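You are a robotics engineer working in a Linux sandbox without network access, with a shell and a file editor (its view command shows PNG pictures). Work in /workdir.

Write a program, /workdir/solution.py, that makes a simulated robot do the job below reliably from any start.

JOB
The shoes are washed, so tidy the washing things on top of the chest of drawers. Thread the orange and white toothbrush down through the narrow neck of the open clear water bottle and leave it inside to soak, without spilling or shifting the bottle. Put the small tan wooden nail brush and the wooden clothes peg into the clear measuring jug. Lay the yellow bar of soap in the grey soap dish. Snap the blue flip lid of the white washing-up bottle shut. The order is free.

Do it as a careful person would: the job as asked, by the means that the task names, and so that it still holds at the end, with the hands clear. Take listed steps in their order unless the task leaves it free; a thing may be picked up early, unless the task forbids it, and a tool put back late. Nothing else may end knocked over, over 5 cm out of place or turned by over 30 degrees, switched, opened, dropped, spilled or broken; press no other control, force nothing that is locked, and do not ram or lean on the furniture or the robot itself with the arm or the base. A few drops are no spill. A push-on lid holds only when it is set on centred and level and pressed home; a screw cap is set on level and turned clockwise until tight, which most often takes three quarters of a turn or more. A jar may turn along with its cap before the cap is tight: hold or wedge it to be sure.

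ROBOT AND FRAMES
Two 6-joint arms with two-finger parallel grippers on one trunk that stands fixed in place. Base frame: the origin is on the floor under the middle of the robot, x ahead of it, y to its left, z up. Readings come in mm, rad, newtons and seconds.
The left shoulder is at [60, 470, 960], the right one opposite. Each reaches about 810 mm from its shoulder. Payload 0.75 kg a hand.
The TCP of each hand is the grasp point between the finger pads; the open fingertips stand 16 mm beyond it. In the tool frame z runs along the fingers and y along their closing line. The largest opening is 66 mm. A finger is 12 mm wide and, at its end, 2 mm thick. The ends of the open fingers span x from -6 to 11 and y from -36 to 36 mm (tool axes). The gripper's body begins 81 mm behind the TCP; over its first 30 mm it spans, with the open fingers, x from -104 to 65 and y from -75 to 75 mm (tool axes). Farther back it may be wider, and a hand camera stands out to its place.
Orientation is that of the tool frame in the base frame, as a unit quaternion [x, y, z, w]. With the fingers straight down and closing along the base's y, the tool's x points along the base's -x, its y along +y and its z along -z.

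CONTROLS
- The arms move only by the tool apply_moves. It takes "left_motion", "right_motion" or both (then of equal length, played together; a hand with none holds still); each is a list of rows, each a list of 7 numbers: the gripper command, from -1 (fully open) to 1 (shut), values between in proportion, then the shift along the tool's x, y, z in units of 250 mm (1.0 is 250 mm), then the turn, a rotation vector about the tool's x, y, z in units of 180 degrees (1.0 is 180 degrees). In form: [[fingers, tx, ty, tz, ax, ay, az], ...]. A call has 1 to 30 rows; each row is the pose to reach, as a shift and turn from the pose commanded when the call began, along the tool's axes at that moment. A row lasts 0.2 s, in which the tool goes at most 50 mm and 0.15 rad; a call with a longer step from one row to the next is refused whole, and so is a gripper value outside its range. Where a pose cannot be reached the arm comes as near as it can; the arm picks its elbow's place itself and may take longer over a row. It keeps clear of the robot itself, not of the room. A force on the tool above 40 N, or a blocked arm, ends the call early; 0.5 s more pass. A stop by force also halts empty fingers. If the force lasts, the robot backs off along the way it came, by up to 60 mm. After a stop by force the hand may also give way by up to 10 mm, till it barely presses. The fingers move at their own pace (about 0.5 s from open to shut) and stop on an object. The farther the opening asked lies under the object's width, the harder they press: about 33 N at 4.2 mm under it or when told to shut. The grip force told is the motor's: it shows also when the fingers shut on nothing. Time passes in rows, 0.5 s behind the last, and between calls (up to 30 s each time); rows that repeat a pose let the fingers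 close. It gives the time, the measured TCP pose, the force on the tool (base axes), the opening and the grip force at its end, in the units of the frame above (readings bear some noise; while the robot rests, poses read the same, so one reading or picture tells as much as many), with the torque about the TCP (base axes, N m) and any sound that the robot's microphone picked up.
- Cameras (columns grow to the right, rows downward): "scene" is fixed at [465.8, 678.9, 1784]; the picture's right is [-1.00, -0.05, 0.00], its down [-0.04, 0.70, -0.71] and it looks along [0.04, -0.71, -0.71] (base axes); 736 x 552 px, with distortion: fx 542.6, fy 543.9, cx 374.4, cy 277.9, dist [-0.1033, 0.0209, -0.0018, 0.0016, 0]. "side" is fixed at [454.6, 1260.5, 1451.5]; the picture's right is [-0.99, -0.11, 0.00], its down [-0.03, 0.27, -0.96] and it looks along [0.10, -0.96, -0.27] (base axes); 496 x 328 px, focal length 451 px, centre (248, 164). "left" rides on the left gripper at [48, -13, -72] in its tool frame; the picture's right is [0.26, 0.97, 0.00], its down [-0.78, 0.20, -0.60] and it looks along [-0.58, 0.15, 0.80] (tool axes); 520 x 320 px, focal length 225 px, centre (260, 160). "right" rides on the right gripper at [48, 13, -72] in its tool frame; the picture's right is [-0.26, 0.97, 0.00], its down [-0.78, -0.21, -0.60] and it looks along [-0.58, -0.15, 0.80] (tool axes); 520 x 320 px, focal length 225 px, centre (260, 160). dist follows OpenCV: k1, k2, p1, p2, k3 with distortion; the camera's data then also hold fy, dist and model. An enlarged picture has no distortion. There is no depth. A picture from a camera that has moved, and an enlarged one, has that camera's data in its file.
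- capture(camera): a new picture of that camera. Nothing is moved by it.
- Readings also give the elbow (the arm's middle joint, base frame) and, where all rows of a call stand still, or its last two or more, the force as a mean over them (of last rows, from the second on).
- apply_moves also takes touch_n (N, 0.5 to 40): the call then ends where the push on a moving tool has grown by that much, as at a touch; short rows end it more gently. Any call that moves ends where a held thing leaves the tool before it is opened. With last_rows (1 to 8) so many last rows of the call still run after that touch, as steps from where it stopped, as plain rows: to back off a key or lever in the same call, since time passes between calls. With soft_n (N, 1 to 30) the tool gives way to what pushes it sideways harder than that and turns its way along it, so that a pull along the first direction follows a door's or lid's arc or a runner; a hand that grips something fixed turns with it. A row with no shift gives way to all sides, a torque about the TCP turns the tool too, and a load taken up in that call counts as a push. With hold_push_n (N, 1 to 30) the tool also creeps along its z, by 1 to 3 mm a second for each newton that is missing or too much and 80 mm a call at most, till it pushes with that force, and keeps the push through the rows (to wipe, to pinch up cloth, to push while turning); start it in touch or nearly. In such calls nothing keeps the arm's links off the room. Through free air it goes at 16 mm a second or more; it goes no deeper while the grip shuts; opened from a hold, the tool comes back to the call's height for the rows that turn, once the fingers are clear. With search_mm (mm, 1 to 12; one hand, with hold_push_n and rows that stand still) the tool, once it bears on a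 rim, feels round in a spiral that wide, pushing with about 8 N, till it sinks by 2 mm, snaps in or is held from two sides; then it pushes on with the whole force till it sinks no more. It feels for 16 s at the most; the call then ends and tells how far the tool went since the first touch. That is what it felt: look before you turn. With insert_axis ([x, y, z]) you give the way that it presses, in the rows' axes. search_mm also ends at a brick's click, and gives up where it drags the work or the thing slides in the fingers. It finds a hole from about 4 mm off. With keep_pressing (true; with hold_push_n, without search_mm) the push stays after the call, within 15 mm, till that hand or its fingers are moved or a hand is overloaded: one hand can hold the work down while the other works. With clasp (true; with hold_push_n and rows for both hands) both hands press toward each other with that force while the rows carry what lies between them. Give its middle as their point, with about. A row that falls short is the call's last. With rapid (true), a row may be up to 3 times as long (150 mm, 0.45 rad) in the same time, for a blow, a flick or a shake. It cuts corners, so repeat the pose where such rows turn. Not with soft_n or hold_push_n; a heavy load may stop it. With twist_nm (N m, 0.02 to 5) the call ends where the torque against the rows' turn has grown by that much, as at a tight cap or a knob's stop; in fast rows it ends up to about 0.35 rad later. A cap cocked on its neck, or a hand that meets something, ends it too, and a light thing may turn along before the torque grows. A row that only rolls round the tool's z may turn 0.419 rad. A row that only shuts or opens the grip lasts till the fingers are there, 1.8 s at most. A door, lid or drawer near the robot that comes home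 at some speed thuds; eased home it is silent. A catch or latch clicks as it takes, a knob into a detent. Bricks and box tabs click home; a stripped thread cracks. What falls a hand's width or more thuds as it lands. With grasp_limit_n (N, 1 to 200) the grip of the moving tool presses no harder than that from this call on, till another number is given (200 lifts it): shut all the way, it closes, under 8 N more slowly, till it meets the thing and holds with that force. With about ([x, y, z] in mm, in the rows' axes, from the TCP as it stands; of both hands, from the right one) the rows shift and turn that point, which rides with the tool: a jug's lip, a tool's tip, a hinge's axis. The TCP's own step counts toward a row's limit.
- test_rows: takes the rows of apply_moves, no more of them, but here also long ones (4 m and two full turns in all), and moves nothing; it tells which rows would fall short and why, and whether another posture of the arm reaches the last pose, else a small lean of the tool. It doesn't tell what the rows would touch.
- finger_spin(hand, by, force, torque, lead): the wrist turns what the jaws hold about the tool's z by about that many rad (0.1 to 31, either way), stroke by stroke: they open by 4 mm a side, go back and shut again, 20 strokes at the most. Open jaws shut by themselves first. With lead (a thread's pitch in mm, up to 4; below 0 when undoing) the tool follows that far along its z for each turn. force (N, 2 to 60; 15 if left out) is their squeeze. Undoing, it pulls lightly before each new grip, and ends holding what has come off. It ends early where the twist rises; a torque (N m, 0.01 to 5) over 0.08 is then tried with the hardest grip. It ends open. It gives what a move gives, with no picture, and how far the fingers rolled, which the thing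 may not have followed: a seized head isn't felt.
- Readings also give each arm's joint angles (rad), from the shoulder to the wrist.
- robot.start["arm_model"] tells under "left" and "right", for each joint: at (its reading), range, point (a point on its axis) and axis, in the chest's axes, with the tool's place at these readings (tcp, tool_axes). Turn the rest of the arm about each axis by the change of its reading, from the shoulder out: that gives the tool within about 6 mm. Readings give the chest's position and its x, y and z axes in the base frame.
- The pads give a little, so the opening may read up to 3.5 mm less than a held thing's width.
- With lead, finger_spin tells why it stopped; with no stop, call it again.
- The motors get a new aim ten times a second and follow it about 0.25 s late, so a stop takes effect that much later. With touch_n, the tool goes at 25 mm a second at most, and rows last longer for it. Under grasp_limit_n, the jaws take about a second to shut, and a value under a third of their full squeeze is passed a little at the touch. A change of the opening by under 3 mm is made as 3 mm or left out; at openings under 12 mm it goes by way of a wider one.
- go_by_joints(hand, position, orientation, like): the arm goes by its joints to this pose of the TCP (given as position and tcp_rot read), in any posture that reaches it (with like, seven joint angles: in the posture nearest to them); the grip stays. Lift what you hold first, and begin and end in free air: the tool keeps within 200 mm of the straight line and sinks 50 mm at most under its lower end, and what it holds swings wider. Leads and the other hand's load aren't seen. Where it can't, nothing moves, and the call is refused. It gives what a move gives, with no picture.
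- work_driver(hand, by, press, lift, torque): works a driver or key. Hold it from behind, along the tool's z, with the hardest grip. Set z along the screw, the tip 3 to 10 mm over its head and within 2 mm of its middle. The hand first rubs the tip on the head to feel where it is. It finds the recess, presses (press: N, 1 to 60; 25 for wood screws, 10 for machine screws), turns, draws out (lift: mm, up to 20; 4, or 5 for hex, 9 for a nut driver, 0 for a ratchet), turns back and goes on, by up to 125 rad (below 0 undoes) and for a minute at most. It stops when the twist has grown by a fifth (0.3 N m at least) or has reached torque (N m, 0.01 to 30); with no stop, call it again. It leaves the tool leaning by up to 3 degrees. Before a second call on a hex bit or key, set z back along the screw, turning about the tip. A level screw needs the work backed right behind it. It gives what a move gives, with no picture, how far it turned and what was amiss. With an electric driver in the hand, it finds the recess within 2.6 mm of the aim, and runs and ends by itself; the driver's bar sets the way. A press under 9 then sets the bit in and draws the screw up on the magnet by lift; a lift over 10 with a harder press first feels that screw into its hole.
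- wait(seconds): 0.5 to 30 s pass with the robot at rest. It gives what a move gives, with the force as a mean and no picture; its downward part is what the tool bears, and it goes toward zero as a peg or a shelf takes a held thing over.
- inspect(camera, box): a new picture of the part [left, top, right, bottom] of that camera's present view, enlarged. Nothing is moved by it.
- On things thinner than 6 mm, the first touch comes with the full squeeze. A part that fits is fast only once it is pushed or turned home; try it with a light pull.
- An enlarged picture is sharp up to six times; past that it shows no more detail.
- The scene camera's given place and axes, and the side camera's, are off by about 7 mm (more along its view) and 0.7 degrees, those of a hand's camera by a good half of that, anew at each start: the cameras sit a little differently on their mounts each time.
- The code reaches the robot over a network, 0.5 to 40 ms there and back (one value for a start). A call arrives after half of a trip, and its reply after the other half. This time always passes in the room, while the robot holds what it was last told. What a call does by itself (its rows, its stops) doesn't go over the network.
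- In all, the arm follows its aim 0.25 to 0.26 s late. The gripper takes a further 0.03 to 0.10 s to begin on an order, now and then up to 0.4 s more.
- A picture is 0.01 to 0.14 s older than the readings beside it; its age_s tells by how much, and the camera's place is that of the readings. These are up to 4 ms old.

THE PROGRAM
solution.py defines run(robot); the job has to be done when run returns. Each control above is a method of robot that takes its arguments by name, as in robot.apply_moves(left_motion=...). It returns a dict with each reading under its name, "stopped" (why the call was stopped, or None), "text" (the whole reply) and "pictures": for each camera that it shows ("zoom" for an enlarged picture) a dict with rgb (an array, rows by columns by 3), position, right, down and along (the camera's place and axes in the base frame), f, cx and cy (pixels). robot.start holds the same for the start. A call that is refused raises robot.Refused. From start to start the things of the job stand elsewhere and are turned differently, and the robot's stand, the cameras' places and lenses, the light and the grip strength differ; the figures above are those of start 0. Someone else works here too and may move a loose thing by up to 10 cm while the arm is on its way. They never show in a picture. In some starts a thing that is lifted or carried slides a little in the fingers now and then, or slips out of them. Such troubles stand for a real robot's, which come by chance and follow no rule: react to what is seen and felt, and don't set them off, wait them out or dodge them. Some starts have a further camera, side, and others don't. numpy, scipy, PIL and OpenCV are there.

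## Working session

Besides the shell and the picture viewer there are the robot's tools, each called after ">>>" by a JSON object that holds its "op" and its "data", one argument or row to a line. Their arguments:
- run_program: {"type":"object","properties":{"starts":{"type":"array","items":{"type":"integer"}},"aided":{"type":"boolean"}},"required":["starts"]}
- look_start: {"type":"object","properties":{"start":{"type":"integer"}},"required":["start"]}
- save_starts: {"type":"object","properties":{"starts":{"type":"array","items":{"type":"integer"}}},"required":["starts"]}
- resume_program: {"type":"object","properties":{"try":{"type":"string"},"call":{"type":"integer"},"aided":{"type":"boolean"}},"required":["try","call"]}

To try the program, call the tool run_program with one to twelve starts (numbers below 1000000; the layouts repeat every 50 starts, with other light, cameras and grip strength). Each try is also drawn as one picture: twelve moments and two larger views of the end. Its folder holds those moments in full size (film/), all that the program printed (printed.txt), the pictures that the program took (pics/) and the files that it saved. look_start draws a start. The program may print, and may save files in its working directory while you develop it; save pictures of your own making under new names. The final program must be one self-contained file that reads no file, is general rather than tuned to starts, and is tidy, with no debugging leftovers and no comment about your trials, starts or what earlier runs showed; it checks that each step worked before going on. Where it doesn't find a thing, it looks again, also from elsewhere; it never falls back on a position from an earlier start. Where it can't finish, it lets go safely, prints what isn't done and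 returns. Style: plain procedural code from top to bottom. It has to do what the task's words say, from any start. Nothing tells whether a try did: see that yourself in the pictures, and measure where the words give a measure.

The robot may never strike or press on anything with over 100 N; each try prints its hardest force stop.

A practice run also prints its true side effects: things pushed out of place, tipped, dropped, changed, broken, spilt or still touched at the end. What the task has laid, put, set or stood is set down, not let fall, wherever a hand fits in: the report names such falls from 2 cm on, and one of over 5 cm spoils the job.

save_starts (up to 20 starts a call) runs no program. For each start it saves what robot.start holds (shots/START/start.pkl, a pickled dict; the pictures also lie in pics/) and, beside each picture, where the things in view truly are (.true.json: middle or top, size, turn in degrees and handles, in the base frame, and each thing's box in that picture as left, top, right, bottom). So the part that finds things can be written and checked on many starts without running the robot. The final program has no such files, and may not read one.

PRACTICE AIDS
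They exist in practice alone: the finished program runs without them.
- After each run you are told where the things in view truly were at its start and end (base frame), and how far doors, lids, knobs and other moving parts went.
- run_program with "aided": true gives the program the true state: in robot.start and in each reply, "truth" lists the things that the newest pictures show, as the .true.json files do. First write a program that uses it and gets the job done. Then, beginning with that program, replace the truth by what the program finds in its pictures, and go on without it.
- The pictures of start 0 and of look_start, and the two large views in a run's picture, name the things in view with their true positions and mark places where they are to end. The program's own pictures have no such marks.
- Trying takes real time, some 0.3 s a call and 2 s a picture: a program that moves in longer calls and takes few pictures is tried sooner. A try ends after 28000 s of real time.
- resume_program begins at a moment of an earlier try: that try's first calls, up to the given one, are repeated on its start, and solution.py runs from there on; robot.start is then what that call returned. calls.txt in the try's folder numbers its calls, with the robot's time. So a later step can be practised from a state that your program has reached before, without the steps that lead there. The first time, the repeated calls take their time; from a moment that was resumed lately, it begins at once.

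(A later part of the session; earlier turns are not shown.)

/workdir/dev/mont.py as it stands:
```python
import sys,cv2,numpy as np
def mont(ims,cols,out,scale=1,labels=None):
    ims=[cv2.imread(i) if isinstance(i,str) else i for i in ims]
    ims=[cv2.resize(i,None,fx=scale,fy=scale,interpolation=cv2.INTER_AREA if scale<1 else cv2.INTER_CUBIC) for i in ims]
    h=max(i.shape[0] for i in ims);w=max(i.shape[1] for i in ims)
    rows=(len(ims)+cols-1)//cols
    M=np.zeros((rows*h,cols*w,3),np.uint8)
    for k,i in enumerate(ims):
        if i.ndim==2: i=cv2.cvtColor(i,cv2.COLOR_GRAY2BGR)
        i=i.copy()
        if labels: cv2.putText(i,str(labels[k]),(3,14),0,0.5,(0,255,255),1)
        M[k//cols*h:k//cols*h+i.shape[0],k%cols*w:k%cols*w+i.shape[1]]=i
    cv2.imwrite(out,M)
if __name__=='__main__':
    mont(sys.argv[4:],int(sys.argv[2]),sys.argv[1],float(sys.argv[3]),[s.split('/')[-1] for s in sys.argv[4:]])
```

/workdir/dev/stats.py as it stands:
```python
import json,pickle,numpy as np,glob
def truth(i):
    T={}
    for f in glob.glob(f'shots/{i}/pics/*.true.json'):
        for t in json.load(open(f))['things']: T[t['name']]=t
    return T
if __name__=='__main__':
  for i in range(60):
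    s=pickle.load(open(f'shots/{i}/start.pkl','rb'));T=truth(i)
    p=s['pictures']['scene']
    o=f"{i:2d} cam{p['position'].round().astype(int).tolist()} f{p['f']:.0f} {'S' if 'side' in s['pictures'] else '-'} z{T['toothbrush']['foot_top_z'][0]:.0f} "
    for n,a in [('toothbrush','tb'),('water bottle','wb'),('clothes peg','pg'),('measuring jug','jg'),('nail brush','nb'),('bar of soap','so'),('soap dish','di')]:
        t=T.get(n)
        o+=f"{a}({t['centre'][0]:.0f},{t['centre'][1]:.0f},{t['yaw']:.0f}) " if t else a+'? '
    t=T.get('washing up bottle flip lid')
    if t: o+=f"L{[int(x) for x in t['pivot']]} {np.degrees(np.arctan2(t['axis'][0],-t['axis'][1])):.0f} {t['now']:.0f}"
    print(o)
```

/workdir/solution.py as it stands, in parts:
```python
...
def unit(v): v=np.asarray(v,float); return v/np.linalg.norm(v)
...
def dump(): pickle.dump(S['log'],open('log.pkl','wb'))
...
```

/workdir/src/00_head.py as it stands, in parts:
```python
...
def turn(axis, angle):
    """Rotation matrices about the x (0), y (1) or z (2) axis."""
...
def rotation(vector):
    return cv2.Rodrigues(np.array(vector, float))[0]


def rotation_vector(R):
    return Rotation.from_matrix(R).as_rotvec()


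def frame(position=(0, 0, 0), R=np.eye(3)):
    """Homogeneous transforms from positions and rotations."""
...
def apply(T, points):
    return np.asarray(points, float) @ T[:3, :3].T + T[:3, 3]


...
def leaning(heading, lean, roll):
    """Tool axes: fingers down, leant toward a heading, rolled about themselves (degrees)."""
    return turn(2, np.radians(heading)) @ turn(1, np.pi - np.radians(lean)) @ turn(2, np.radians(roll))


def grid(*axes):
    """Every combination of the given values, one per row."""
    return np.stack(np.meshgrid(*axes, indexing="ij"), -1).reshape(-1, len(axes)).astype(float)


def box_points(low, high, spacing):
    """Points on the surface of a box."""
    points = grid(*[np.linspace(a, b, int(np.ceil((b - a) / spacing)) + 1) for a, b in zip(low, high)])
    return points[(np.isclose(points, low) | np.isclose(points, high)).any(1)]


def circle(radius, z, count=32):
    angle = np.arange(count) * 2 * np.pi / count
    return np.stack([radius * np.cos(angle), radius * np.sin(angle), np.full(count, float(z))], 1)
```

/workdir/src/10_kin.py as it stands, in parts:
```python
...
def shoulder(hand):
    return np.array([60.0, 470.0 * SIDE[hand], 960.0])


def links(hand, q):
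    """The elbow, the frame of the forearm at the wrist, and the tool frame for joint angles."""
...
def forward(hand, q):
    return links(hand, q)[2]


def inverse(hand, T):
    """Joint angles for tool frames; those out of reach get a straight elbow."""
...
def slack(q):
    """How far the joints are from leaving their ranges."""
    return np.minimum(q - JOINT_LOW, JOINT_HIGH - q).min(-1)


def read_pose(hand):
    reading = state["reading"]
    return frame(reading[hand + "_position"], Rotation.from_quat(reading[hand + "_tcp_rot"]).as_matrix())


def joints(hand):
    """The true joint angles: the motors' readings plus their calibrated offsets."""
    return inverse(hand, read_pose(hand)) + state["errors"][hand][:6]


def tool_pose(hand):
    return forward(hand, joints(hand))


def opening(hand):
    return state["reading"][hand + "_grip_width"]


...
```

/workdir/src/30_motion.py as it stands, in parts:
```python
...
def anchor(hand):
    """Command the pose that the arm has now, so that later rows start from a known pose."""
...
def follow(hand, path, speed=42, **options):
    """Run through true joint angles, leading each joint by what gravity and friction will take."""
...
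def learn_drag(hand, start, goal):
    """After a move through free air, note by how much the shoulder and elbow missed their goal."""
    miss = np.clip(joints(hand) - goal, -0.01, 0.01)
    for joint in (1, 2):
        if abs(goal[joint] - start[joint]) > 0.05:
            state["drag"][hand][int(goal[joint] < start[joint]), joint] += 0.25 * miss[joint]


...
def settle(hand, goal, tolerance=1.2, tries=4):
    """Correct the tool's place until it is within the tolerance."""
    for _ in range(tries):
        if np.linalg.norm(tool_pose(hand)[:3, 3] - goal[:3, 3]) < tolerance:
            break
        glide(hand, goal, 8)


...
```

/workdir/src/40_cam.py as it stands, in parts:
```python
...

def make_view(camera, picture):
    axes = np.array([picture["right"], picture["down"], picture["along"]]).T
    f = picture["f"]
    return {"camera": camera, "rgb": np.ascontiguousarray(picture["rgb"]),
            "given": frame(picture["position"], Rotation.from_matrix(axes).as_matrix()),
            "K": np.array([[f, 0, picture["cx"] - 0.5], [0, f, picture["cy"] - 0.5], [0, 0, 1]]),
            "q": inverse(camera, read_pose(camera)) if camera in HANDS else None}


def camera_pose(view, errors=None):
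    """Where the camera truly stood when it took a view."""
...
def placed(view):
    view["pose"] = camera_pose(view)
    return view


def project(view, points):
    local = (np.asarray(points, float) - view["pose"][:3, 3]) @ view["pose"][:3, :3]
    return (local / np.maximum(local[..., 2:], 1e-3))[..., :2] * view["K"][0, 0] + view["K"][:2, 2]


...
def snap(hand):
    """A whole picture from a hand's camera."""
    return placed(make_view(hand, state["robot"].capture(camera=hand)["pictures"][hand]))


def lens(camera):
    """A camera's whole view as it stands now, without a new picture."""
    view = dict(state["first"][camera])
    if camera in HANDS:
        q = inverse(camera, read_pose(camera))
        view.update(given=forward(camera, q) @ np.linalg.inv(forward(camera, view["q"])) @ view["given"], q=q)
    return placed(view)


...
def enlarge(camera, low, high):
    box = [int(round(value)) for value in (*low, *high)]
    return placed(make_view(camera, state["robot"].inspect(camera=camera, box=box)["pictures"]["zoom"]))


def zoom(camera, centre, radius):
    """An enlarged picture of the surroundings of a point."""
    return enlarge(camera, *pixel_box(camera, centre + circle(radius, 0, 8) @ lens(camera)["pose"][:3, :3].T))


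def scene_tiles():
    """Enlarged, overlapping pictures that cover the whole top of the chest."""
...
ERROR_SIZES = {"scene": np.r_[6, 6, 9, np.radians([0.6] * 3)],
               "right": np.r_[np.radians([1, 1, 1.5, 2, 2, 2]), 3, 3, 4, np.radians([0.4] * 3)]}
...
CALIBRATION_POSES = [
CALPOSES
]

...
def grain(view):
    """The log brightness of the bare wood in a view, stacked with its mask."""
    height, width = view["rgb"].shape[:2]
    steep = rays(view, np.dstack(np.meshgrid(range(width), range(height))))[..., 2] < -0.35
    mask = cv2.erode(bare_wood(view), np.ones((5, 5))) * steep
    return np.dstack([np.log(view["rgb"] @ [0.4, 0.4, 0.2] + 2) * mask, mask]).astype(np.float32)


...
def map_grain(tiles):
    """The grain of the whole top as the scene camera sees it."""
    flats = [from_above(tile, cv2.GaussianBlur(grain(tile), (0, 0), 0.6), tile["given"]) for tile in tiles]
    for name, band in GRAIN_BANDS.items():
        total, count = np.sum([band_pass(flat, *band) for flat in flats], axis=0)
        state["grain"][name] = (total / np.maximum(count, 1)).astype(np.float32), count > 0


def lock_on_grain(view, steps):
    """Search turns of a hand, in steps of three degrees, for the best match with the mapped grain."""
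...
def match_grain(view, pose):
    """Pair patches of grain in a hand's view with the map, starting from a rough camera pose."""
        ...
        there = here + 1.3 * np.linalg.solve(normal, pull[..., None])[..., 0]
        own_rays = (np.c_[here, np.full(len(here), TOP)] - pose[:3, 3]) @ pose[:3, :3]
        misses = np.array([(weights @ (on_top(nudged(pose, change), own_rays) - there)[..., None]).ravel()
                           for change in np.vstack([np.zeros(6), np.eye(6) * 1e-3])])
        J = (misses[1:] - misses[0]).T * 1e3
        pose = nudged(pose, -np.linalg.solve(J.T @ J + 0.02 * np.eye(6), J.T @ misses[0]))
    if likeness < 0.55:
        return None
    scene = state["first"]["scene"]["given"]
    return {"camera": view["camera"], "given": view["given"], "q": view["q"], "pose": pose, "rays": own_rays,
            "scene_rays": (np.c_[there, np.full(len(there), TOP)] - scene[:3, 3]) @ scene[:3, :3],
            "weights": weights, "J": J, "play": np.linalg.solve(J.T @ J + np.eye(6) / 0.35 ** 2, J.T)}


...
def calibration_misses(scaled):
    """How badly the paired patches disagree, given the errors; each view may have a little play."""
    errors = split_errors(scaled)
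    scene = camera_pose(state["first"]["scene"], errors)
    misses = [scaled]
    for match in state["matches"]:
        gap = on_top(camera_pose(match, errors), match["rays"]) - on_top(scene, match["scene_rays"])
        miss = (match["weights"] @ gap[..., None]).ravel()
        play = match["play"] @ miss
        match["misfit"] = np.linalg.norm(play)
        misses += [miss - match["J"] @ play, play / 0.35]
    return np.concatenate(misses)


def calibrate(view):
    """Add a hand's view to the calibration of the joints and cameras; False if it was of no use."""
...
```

View /workdir/v/a.png

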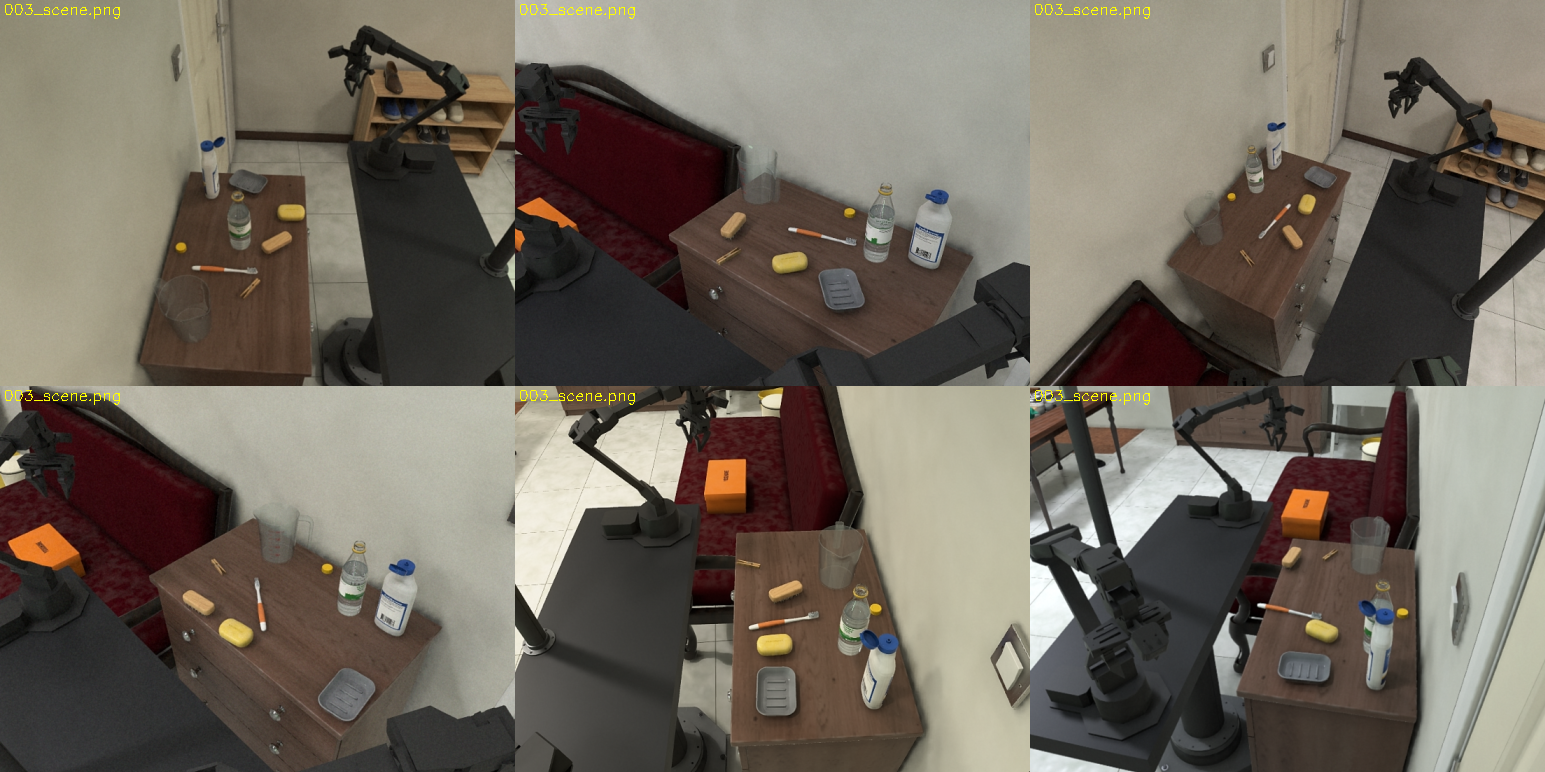

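```bash
cd /workdir/src; python3 - <<'E'
s=open('40_cam.py').read()
s=s.replace("CALPOSES\n","""    ((300, -370, 1150), 90, 60, 50), ((410, -350, 1200), -50, 20, -130), ((250, -380, 1090), -10, 60, 180),
    ((270, -20, 1010), 30, 55, 170), ((310, -40, 1010), -10, 30, -10), ((440, -390, 1210), 80, 60, -130),
""")
s=s.replace('''    axes = np.array([picture["right"], picture["down"], picture["along"]]).T
    f = picture["f"]
    return {"camera": camera, "rgb": np.ascontiguousarray(picture["rgb"]),
            "given": frame(picture["position"], Rotation.from_matrix(axes).as_matrix()),
            "K": np.array([[f, 0, picture["cx"] - 0.5], [0, f, picture["cy"] - 0.5], [0, 0, 1]]),
            "q": inverse(camera, read_pose(camera)) if camera in HANDS else None}
''','''    """A picture together with its lens and its camera's pose, as given and as calibrated."""
    f = picture["f"]
    view = {"camera": camera, "rgb": np.ascontiguousarray(picture["rgb"]), "given": state["mounts"][camera],
            "K": np.array([[f, 0, picture["cx"] - 0.5], [0, f, picture["cy"] - 0.5], [0, 0, 1]])}
    if camera in HANDS:
        view.update(given=read_pose(camera) @ view["given"], q=inverse(camera, read_pose(camera)))
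    return placed(view)
''')
s=s.replace('''def make_view(camera, picture):''','''def mount(camera, picture):
    """The given pose of a camera: in its hand, or in the room."""
    axes = np.array([picture["right"], picture["down"], picture["along"]]).T
    pose = frame(picture["position"], Rotation.from_matrix(axes).as_matrix())
    return np.linalg.inv(read_pose(camera)) @ pose if camera in HANDS else pose


def make_view(camera, picture):''')
s=s.replace('''    view = dict(state["first"][camera])
    if camera in HANDS:
        q = inverse(camera, read_pose(camera))
        view.update(given=forward(camera, q) @ np.linalg.inv(forward(camera, view["q"])) @ view["given"], q=q)
    return placed(view)
''','''    return make_view(camera, state["robot"].start["pictures"][camera])
''')
s=s.replace('placed(make_view(hand, state["robot"].capture(camera=hand)["pictures"][hand]))','make_view(hand, state["robot"].capture(camera=hand)["pictures"][hand])')
s=s.replace('placed(make_view(camera, state["robot"].inspect(camera=camera, box=box)["pictures"]["zoom"]))','make_view(camera, state["robot"].inspect(camera=camera, box=box)["pictures"]["zoom"])')
s=s.replace('scene = state["first"]["scene"]["given"]','scene = state["mounts"]["scene"]')
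s=s.replace('camera_pose(state["first"]["scene"], errors)','camera_pose({"camera": "scene", "given": state["mounts"]["scene"]}, errors)')
open('40_cam.py','w').write(s)
E
cat > 20_room.py <<'E'
# ---------------------------------------------------------------- keeping clear

# Each thing's solids in its own frame: x of the middle, half length, half width, corner radius, height.
SOLIDS = {
    "unknown": [(0, 200, 470, 1, 240)],
    "water bottle": [(0, 32, 32, 32, 175), (0, 18, 18, 18, 213)],
    "washing-up bottle": [(0, 23, 40, 20, 170), (-18, 38, 20, 19, 232)],
    "jug": [(0, 61, 61, 61, 145), (15, 88, 10, 8, 145)],
    "dish": [(0, 63, 45, 22, 24)],
    "soap": [(0, 44, 29, 18, 30)],
    "nail brush": [(0, 48, 18, 10, 34)],
    "peg": [(0, 36, 7, 2, 10)],
    "toothbrush": [(0, 95, 8, 6, 14)],
    "cap": [(0, 16, 16, 16, 13)],
}
HAND_BODY = np.vstack([box_points(low, high, 16) for low, high in [
    ((-26, -75, -98), (30, 75, -74)), ((-26, -28, -200), (26, 28, -98)),
    ((-116, -22, -140), (-30, 22, -92)), ((34, -28, -92), (66, 28, -64))]])
FOREARM_BODY = np.vstack([box_points((-38, -32, -140), (28, 32, 18), 26), box_points((-16, -16, -300), (16, 16, -140), 32)])


def finger_points(width):
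    """Points on both fingers, in the tool frame."""
    z = np.arange(16, -75, -9.0)
    levels = (-74, -45, 16)
    low, high = np.interp(z, levels, (-22, -20, -5)), np.interp(z, levels, (24, 30, 5))
    thickness = np.interp(z, levels, (26, 22, 2))
    return np.vstack([np.stack([x, side * (width / 2 + out), z], 1) for side in (-1, 1)
                      for x in (low, (low + high) / 2, high) for out in (0 * z, thickness)])


def solid_distance(name, points):
    local = apply(np.linalg.inv(state["things"][name]), points)
    nearest = np.inf
    for middle, length, width, corner, height in SOLIDS[name]:
        x, y = np.abs(local[..., 0] - middle) - length + corner, np.abs(local[..., 1]) - width + corner
        across = np.hypot(np.maximum(x, 0), np.maximum(y, 0)) + np.minimum(np.maximum(x, y), 0) - corner
        above = np.abs(local[..., 2] - height / 2) - height / 2
        outside = np.hypot(np.maximum(across, 0), np.maximum(above, 0))
        nearest = np.minimum(nearest, outside + np.minimum(np.maximum(across, above), 0))
    return nearest


def arm_distance(hand, q, points):
    """Distance of points from an arm, taken as a few thick rods."""
    elbow, forearm, tool = links(hand, q)
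    rods = [(shoulder(hand), elbow, 45), (elbow, forearm[:3, 3], 42)]
    rods += [(*apply(tool, ends), radius) for *ends, radius in [
        ((0, 0, -200), (0, 0, -15), 32), ((0, -55, -80), (0, 55, -80), 30), ((-88, 0, -116), (40, 0, -90), 32)]]
    nearest = np.inf
    for a, b, radius in rods:
        share = np.clip((points - a) @ (b - a) / ((b - a) @ (b - a)), 0, 1)
        nearest = np.minimum(nearest, np.linalg.norm(points - a - share[..., None] * (b - a), axis=-1) - radius)
    return nearest


def room_distance(points, skip=()):
    """Distance of points from the wall, the chest's top and the things on it."""
    nearest = state["wall"] - points[..., 0]
    if "top" not in skip:
        nearest = np.minimum(nearest, points[..., 2] - TOP)
    for name, pose in state["things"].items():
        if name not in skip:
            reach = max(abs(solid[0]) + max(solid[1:3]) for solid in SOLIDS[name]) + 70
            near = (np.abs(points[..., 0] - pose[0, 3]) < reach) & (np.abs(points[..., 1] - pose[1, 3]) < reach)
            nearest[near] = np.minimum(nearest[near], solid_distance(name, points[near]))
    return nearest


def other(hand):
    return HANDS[hand == HANDS[0]]


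def spread(T, points):
    """The points as carried by each of several frames."""
    return points @ np.swapaxes(T[:, :3, :3], 1, 2) + T[:, None, :3, 3]


def clearance(hand, postures, skip=(), fingers=None):
    """For each posture, the least distance of the arm and its load from everything else."""
    _, forearm, tool = links(hand, postures)
    fingers = np.vstack([finger_points(opening(hand)), state["load"][hand]]) if fingers is None else fingers
    points = np.hstack([spread(tool, np.vstack([HAND_BODY, fingers])), spread(forearm, FOREARM_BODY)])
    own_base = np.linalg.norm(points[:, ::3] - shoulder(hand), axis=-1).min(1) - 100
    far_arm = arm_distance(other(hand), joints(other(hand)), points[:, ::3]).min(1) - 10
    return np.minimum.reduce([room_distance(points, skip).min(1), own_base, far_arm])


def path_is_clear(hand, path, margin):
    """Whether a joint path keeps the margin; near its ends, what the ends themselves keep will do."""
    legs = [np.linspace(a, b, 2 + int(np.abs((b - a) * [30, 30, 25, 10, 12, 6]).max())) for a, b in zip(path, path[1:])]
    room = clearance(hand, np.vstack(legs))
    steps = np.arange(len(room))
    return (room >= np.minimum(margin, np.minimum(room[0] + 2 * steps, room[-1] + 2 * steps[::-1]) - 4)).all()


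def plan_path(hand, goal):
    """A clear joint path to the goal, directly or by way of raised postures; None if there is none."""
    start = joints(hand)
    raised = [np.array([0, -lift, bend, 0, 0, 0]) for lift in (0.15, 0.3, 0.5, 0.8) for bend in (0, lift, -0.2)]
    paths = [[start, goal]]
    for step in raised:
        for shares in ([0.5], [0.2, 0.8], [0, 1]):
            vias = [np.clip(start + share * (goal - start) + step, JOINT_LOW, JOINT_HIGH) for share in shares]
            paths.append([start, *vias, goal])
    for margin in (35, 20):
        for path in paths:
            if path_is_clear(hand, path, margin):
                return np.array(path[1:])
    return None


E
cat >> 30_motion.py <<'E'
def travel(hand, goal, speed=42):
    """Take the tool to a pose through free air; False if there was no way or the arm was stopped."""
    start, posture = joints(hand), inverse(hand, goal)
    if np.abs(posture - start).max() < 0.02:
        return True
    path = plan_path(hand, posture) if slack(posture) > -0.05 else None
    if path is None or not follow(hand, path, speed):
        return False
    learn_drag(hand, start, posture)
    return True


def sight_lines(eye, targets):
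    """Points along the lines from the targets toward an eye."""
    return np.asarray(targets)[:, None] + np.linspace(0, 0.9, 40)[:, None] * (eye - np.asarray(targets))[:, None]


def park(hand):
    """Put the arm where it hides the least of the chest from the scene camera."""
    lines = sight_lines(state["mounts"]["scene"][:3, 3], grid(np.linspace(310, 780, 5), np.linspace(-500, 400, 7), [TOP]))
    poses = [frame(shoulder(hand) + turn(2, np.radians(SIDE[hand] * heading)) @ [reach, 0, 60],
                   leaning(SIDE[hand] * heading, 0, 0)) for heading in (15, 40, 70) for reach in (230, 400)]
    travel(hand, max(poses, key=lambda pose: min(arm_distance(hand, inverse(hand, pose), lines).min(), 15)))


E
cat >> 40_cam.py <<'E'
def calibrate_arm(hand):
    """Show a hand's camera the chest from several sides; gives the views."""
    views = []
    mirror = -SIDE[hand]
    for (x, y, z), heading, lean, roll in CALIBRATION_POSES:
        if travel(hand, frame((x, mirror * y, z), leaning(mirror * heading, lean, mirror * roll))):
            views.append(snap(hand))
            calibrate(views[-1])
    park(hand)
    return views


E
cat > 90_run.py <<'E'
# ---------------------------------------------------------------- the job

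def begin(robot):
    state.clear()
    state.update(robot=robot, reading=robot.start, wall=735.0, things={"unknown": frame((600, -50, TOP))},
                 errors={camera: 0 * sizes for camera, sizes in ERROR_SIZES.items()},
                 wood={}, grain={}, matches=[], command={}, grip=dict.fromkeys(HANDS, 66),
                 drag={hand: np.zeros((2, 6)) for hand in HANDS}, load=dict.fromkeys(HANDS, np.zeros((0, 3))))
    state["mounts"] = {camera: mount(camera, robot.start["pictures"][camera]) for camera in ERROR_SIZES}
    for hand in HANDS:
        anchor(hand)


E
cd ..; cat > dev/wrap.py <<'E'

# ================= DEV ONLY =================
import pickle as _pk, time as _tm, traceback as _tb
np.set_printoptions(precision=1,suppress=True,linewidth=200)
TRUTH={}
class _Rec:
    def __init__(s,r):
        s.r=r;s.start=r.start;s.Refused=r.Refused;s.n=0;s.log=[];s.note(r.start)
    def note(s,r):
        for t in r.get('truth',[]): TRUTH[t['name']]=t
    def __getattr__(s,k):
        def f(**kw):
            s.n+=1
            r=getattr(s.r,k)(**kw);s.note(r)
            ex={a:b for a,b in r.items() if not a.startswith(('left_','right_','chest','time','text','truth','pictures','stopped','taken')) and 'allow a turn' not in a and 'times;' not in a}
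            if ex: print('   #',s.n,k,ex)
            s.log.append((s.n,k,{a:b for a,b in r.items() if a not in('pictures','text')}))
            return r
        return f
VIEWS=[]
_mv=make_view
def make_view(camera,picture):
    v=_mv(camera,picture)
    if picture is not state['robot'].start['pictures'][camera]:
        v['n']=state['robot'].n
        VIEWS.append(dict({k:x for k,x in v.items() if k!='rgb'},truth=dict(TRUTH),things={k:x.copy() for k,x in state['things'].items()},tool={h:tool_pose(h) for h in HANDS},errors=dict(state['errors']),
            held={k:x for k,x in state.get('held',{}).items()},wood=dict(state['wood']),
            reading={a:b for a,b in state['reading'].items() if a not in('pictures','text')},by=[f.name for f in _tb.extract_stack()[-7:-1]]))
    return v
def D(*a): print(f"[{state['robot'].n} {state['reading']['time_s']:.0f}s]",*a)
def TP(n):
    t=TRUTH[n];return frame([*t['centre'][:2],t['foot_top_z'][0]],turn(2,np.radians(t['yaw'])))
_run=run
def run(robot):
    rec=_Rec(robot);t0=_tm.time()
    try: _run(rec)
    finally:
        _pk.dump(dict(views=VIEWS,log=rec.log,state={k:v for k,v in state.items() if k not in('robot','reading','grain','survey')}),open('dev.pkl','wb'))
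        print('real %.0fs cpu %.0fs'%(_tm.time()-t0,_tm.process_time()))
        print(' '*1500)
E
cat > dev/t4.py <<'E'
def run(robot):
    begin(robot)
    for h in HANDS: D(h,read_pose(h)[:3,3]);park(h)
    tiles=scene_tiles();map_grain(tiles)
    for h in HANDS:
        calibrate_arm(h);D(h,[round(m['misfit'],1) for m in state['matches']],np.degrees(state['errors'][h][:6]),state['errors'][h][6:9])
    T=state['things'];del T['unknown']
    for a,b in (('water bottle',)*2,('jug','measuring jug'),('dish','soap dish'),('soap','bar of soap'),('nail brush',)*2,('peg','clothes peg'),('toothbrush',)*2): T[a]=TP(b)
    T['jug']=T['jug']@frame([-15,0,0]);pv=np.array(TRUTH['washing up bottle flip lid']['pivot']);T['washing-up bottle']=frame([pv[0]+20,pv[1],TOP]);state['wall']=pv[0]+120
    for n,z,r in(('water bottle',190,40),('washing-up bottle',200,40),('jug',75,110),('dish',10,60),('soap',15,40),('nail brush',15,50),('peg',5,40),('toothbrush',8,80)):
        zoom('scene',T[n][:3,3]+[0,0,z],r)
    eye=lens('scene')['pose'][:3,3];h='left' if eye[1]<0 else 'right'
    P=np.array([400,SIDE[h]*250,1080.])
    for ax in(1,0,2):
        best=None
        for s in(1,-1):
          for a in range(0,360,15):
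            d=s*unit(eye-P);u=unit(np.cross(d,UP));u=rotation(d*np.radians(a))@u
            R=np.roll(np.c_[d,u,np.cross(d,u)],ax,1);G=frame(P+R[:,2]*80,R);q=inverse(h,G)
            sc=min(slack(q)*100,clearance(h,q[None])[0]-20)
            if best is None or sc>best[0]:best=(sc,G)
        if best[0]>0 and travel(h,best[1]):
            D('miss',tool_pose(h)[:3,3]-best[1][:3,3]);zoom('scene',P,160)
    park(h)
    def aim(h,X,dirs,dist):
        M=state['mounts'][h];best=None
        for d in dirs:
            d=unit(np.array(d,float))
            for a in range(0,360,20):
              for off in(-.5,-.25,0):
                u=rotation(d*np.radians(a))@unit(np.cross(d,[.01,0,1]));C=frame(X-d*dist,np.c_[u,np.cross(d,u),d]@turn(0,off))
                G=C@np.linalg.inv(M);q=inverse(h,G)
                if slack(q)>0:
                    sc=min(slack(q)*200,clearance(h,q[None])[0]-12)
                    if best is None or sc>best[0]:best=(sc,G)
        return best
    tb=T['toothbrush'];head=apply(tb,[78,0,8]);mouth=T['water bottle'][:3,3]+[0,0,208]
    for X,dirs,dist,rad in((head,[[0.1,0.1,-1]],150,25),(head,[s*tb[:3,1]-.5*UP for s in(1,-1)],170,25),(head,[-tb[:3,0]-.6*UP,tb[:3,0]-.6*UP],170,25),
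            (apply(tb,[0,0,5]),[s*tb[:3,1]-.45*UP for s in(1,-1)],200,70),(mouth,[[.3,.3,-1],[.4,.4,-1]],150,25),(mouth,[[1,.6,0],[1,1,0]],160,28),(pv,[[.2,1,0],[.4,1,0]],170,40),
            (apply(T['nail brush'],[0,0,15]),[s*T['nail brush'][:3,1]-.45*UP for s in(1,-1)],190,50),(apply(T['jug'],[0,0,70]),[[1,-.3,-.3],[1,-.7,-.3]],250,100)):
        c=[(aim(h,X,dirs,dist),h) for h in HANDS];c=[(a[0],a[1],h) for a,h in c if a and a[0]>0]
        if not c: D('no view');continue
        _,G,h=max(c,key=lambda a:a[0]);park(other(h))
        if travel(h,G):
            e=tool_pose(h)[:3,3]-G[:3,3];settle(h,G);D('miss',e,tool_pose(h)[:3,3]-G[:3,3]);zoom(h,X,rad)
            ok=calibrate(snap(h));D(ok,[round(m['misfit'],1) for m in state['matches']][-1])
E
cat > dev/mk.sh <<'E'
#!/bin/bash
# mk.sh [extra files] : dev build
cd /workdir; cat src/*.py "$@" dev/wrap.py > solution.py; python3 -c "import ast;ast.parse(open('solution.py').read())"
E
chmod +x dev/mk.sh; bash dev/mk.sh dev/t4.py
```

```text
(no output)
```

>>> {"op": "run_program", "data": {
  "starts": [35],
  "aided": true
}}

```text
start 35: the program ran to its end; ended at 176 s after 98 calls; force stops 0; side effects: none; picture: runs/008_start35/film.png
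truly, at the start (base frame, mm): toothbrush middle [494.0, 18.0, 868.0], turned -73.0 degrees; water bottle middle [510.0, -129.0, 966.0], turned 160.0 degrees; clothes peg middle [376.0, 127.0, 865.0], turned -50.0 degrees; measuring jug middle [571.0, 214.0, 932.0], turned 14.0 degrees; nail brush middle [376.0, -25.0, 877.0], turned 34.0 degrees; washing up bottle flip lid middle [600.0, -300.0, 1074.0], turned to 150.0 degrees (shut 0.0, open 150.0); bar of soap middle [368.0, -132.0, 875.0], turned 106.0 degrees; soap dish middle [527.0, -276.0, 872.0], turned -81.0 degrees; washing up bottle middle [640.0, -300.0, 963.0], turned 90.0 degrees; light switch rocker middle [736.0, -480.0, 1243.0], turned to 7.0 degrees (shut -7.0, open 7.0)
truly, at the end (base frame, mm): toothbrush middle [494.0, 18.0, 868.0], turned -73.0 degrees; water bottle middle [510.0, -129.0, 966.0], turned 160.0 degrees; clothes peg middle [376.0, 127.0, 865.0], turned -50.0 degrees; measuring jug middle [571.0, 214.0, 932.0], turned 14.0 degrees; nail brush middle [376.0, -25.0, 877.0], turned 34.0 degrees; washing up bottle flip lid middle [600.0, -300.0, 1074.0], turned to 150.0 degrees (shut 0.0, open 150.0); bar of soap middle [368.0, -132.0, 875.0], turned 106.0 degrees; soap dish middle [527.0, -276.0, 872.0], turned -81.0 degrees; top chest drawer middle [464.0, -50.0, 733.0], slid to 0.0 (shut 0.0, open 313.0)
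truly, parts that move: washing up bottle flip lid turns from 0 (shut) to 150 (open) degrees: 150 at the start, 150 to 150 on the way, 150 at the end; light switch rocker turns from -7 (shut) to 7 (open) degrees: 7 at the start, 7 to 7 on the way, 7 at the end; top chest drawer slides from 0 (shut) to 313 (open) mm: 0 at the start, 0 to 0 on the way, 0 at the end; second chest drawer slides from 0 (shut) to 313 (open) mm: 0 at the start, 0 to 0 on the way, 0 at the end
 1158.1]
[3 4s] left [ 300.2  469.6 1157.6]
[25 47s] right [np.float64(3.6), np.float64(2.9), np.float64(3.2)] [ 2.3  2.2 -2.3  0.8  0.8  2.1] [-9.3  2.7 30.1]
[40 86s] left [np.float64(0.1), np.float64(0.1), np.float64(0.8), np.float64(0.9), np.float64(0.9), np.float64(0.9)] [-1.  -0.1  0.3  4.9  0.3  3.1] [-0.8  1.3  7.8]
[49 89s] miss [-1.6  1.4 -1.6]
[51 92s] miss [ 0.9 -1.5 -0.7]
[53 97s] miss [ 0.3  0.5 -1. ]
[55 100s] no view
[58 109s] miss [0.  1.2 0.8] [-0.2  0.2  0.1]
[60 109s] False 0.9
[65 125s] miss [-0.4 -1.5 -1.3] [ 0.7  0.2 -0.8]
[67 125s] False 0.9
[72 134s] miss [ 0.8  1.  -0.3] [-0.9 -0.6  0.6]
[74 134s] False 0.9
[80 147s] miss [2.9 0.4 0.3] [ 1.   1.1 -2.6]
[82 147s] True 3.1
[84 155s] miss [-0.7  1.5 -1.4] [ 0.4 -0.2 -0.8]
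[86 155s] False 3.1
[88 159s] miss [-0.7  1.6  2. ] [-0.1 -0.2  0.9]
[90 159s] False 3.1
[92 170s] miss [ 0.3 -0.4 -0.2] [ 0.3 -0.4 -0.2]
[94 170s] True 1.3
[96 176s] miss [-1.5 -0.6 -1.7] [-0.4  0.1 -0.3]
[98 176s] False 1.3
real 174s cpu 22s
```

```bash
cd /workdir; cat $(ls -d runs/* | tail -1)/printed.txt | sed 's/np.float64//g' | cut -c1-250; ls $(ls -d runs/* | tail -1)/pics/*.png | xargs -n1 basename | tr '\n' ' '
```

```text
[2 2s] right [ 300.4 -470.  1158.1]
[3 4s] left [ 300.2  469.6 1157.6]
[25 47s] right [(3.6), (2.9), (3.2)] [ 2.3  2.2 -2.3  0.8  0.8  2.1] [-9.3  2.7 30.1]
[40 86s] left [(0.1), (0.1), (0.8), (0.9), (0.9), (0.9)] [-1.  -0.1  0.3  4.9  0.3  3.1] [-0.8  1.3  7.8]
[49 89s] miss [-1.6  1.4 -1.6]
[51 92s] miss [ 0.9 -1.5 -0.7]
[53 97s] miss [ 0.3  0.5 -1. ]
[55 100s] no view
[58 109s] miss [0.  1.2 0.8] [-0.2  0.2  0.1]
[60 109s] False 0.9
[65 125s] miss [-0.4 -1.5 -1.3] [ 0.7  0.2 -0.8]
[67 125s] False 0.9
[72 134s] miss [ 0.8  1.  -0.3] [-0.9 -0.6  0.6]
[74 134s] False 0.9
[80 147s] miss [2.9 0.4 0.3] [ 1.   1.1 -2.6]
[82 147s] True 3.1
[84 155s] miss [-0.7  1.5 -1.4] [ 0.4 -0.2 -0.8]
[86 155s] False 3.1
[88 159s] miss [-0.7  1.6  2. ] [-0.1 -0.2  0.9]
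[90 159s] False 3.1
[92 170s] miss [ 0.3 -0.4 -0.2] [ 0.3 -0.4 -0.2]
[94 170s] True 1.3
[96 176s] miss [-1.5 -0.6 -1.7] [-0.4  0.1 -0.3]
[98 176s] False 1.3
real 174s cpu 22s
                                                                                                                                                                                                                                                          
000_left.png 000_right.png 000_scene.png 000_side.png 006_zoom.png 007_zoom.png 008_zoom.png 009_zoom.png 010_zoom.png 011_zoom.png 014_right.png 017_right.png 019_right.png 022_right.png 026_right.png 030_right.png 034_left.png 037_left.png 039_left.png 042_left.png 046_left.png 050_left.png 053_zoom.png 054_zoom.png 055_zoom.png 056_zoom.png 057_zoom.png 058_zoom.png 059_zoom.png 060_zoom.png 062_zoom.png 065_zoom.png 067_zoom.png 074_zoom.png 075_right.png 083_zoom.png 084_left.png 091_zoom.png 092_left.png 101_zoom.png 102_right.png 105_zoom.png 106_right.png 110_zoom.png 111_right.png 115_zoom.png 116_left.png 119_zoom.png 120_left.png 
```

```bash
cd /workdir; cat > dev/rp.py <<'E'
"offline replay helpers: from rp import *"
import sys,glob,pickle,os,time
os.environ['OMP_NUM_THREADS']='1';os.environ['OPENBLAS_NUM_THREADS']='1'
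sys.path.insert(0,'/workdir/dev');os.chdir('/workdir')
for _f in sorted(glob.glob('/workdir/src/*.py')): exec(compile(open(_f).read(),_f,'exec'))
from mont import mont
from stats import truth
np.set_printoptions(precision=1,suppress=True,linewidth=200,legacy='1.25')
class _R: pass
def last(k=1): return sorted(glob.glob('runs/*'))[-k]
def load(run,fresh=False):
    if not run.startswith('runs'): run=glob.glob('runs/*'+run)[-1] if not os.path.exists('runs/'+run) else 'runs/'+run
    d=pickle.load(open(run+'/dev.pkl','rb'));state.clear();state.update(d['state'])
    pics=[p for p in sorted(glob.glob(run+'/pics/*.png'),key=lambda p:int(os.path.basename(p).split('_')[0])) if not os.path.basename(p).startswith('000')]
    V=d['views']
    for v,p in zip(V,pics): v['rgb']=cv2.imread(p)[...,::-1].copy();v['file']=p
    r=_R();r.start=pickle.load(open('shots/0/start.pkl','rb'));state['robot']=r;state['reading']=V[-1]['reading'];state['log']=d['log']
    state['grain']={}
    if fresh: state.update(errors={c:0*s for c,s in ERROR_SIZES.items()},matches=[],wood={})
    for v in V: placed(v)
    return V
def bgr(v): return v['rgb'][...,::-1].copy()
def dots(im,v,P,c=(0,255,0),r=1):
    for u in project(v,np.reshape(P,(-1,3))):
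        if np.abs(u).max()<5000: cv2.circle(im,(int(u[0]*8),int(u[1]*8)),int(r*8),c,-1,cv2.LINE_AA,3)
    return im
E
cat > dev/cal.py <<'E'
from rp import *
for run in sys.argv[1:]:
    V=load(run,True)
    tiles=[v for v in V if 'scene_tiles' in v['by'] and v['n']<16];map_grain(tiles);ims=[]
    for v in V:
        if 'calibrate_arm' in v['by']:
            placed(v);known=sum(m['camera']==v['camera'] for m in state['matches'])
            p=lock_on_grain(v,3);m=match_grain(v,p)
            if m: print(v['camera'],len(m['rays']),np.degrees(rotation_vector(m['pose'][:3,:3]@v['given'][:3,:3].T)),(m['pose']-v['given'])[:3,3],end=' ')
            print(calibrate(v),[round(m['misfit'],1) for m in state['matches']])
            im=bgr(v);im[grain(v)[...,1]>0,1]+=50;ims.append(im)
    print({k:np.r_[np.degrees(e[:-6]),e[-6:-3],np.degrees(e[-3:])] for k,e in state['errors'].items()})
    ims.append(cv2.resize(np.uint8(np.clip(128+1500*state['grain']['fine'][0],0,255)),(520,265),interpolation=cv2.INTER_AREA))
    mont(ims,4,'v/a.png',.8)
E
python3 dev/cal.py 008_start35
```

```text
right 241 [2.4 1.4 0.1] [ 19.  -24.9   2.7] True [0.2]
right 300 [ 0.5 -0.5 -1.3] [10.4 -8.7  2.2] True [1.5, 1.3]
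right 238 [ 0.9  0.3 -1.2] [ 12.8 -13.5   0.4] True [0.9, 1.2]
False [0.9, 1.2]
False [0.9, 1.2]
right 207 [ 0.8  0.6 -0. ] [ 12.1 -10.3   7.2] True [3.6, 2.9, 3.2]
left 184 [ 4.8 -1.8 -2.8] [ 12.5 -17.7  -8.7] True [3.8, 2.8, 3.4, 0.1]
left 245 [ 4.7 -1.6 -2. ] [ 14.6 -16.9   3.4] True [4.0, 3.3, 3.3, 2.0, 2.0]
left 135 [ 3.9 -4.3 -3.2] [ 16.2 -21.8   3.2] True [0.1, 0.1, 0.6, 0.7, 0.5]
left 157 [ 3.3 -5.7 -5.3] [  4.7 -23.1  -2.5] True [0.1, 0.1, 0.8, 0.9, 0.9, 0.9]
left 240 [ 3.7 -4.6 -4.4] [ 18.5 -10.1  -5.1] False [0.1, 0.1, 0.8, 0.9, 0.9, 0.9]
left 171 [ 5.1 -1.2 -2.5] [ 12.5 -25.4  -8.4] False [0.1, 0.1, 0.8, 0.9, 0.9, 0.9]
{'scene': array([-5.2,  1. ,  6. , -0. , -0.8,  0. ]), 'right': array([ 0.6,  0. , -0.5,  0.8,  0.4,  1. , -4.1, -2.9,  6.6,  0.3,  0.2,  0.3]), 'left': array([-1. , -0.1,  0.3,  4.9,  0.3,  3.1, -0.8,  1.3,  7.8, -0.4,  0.2,  0.3])}
```

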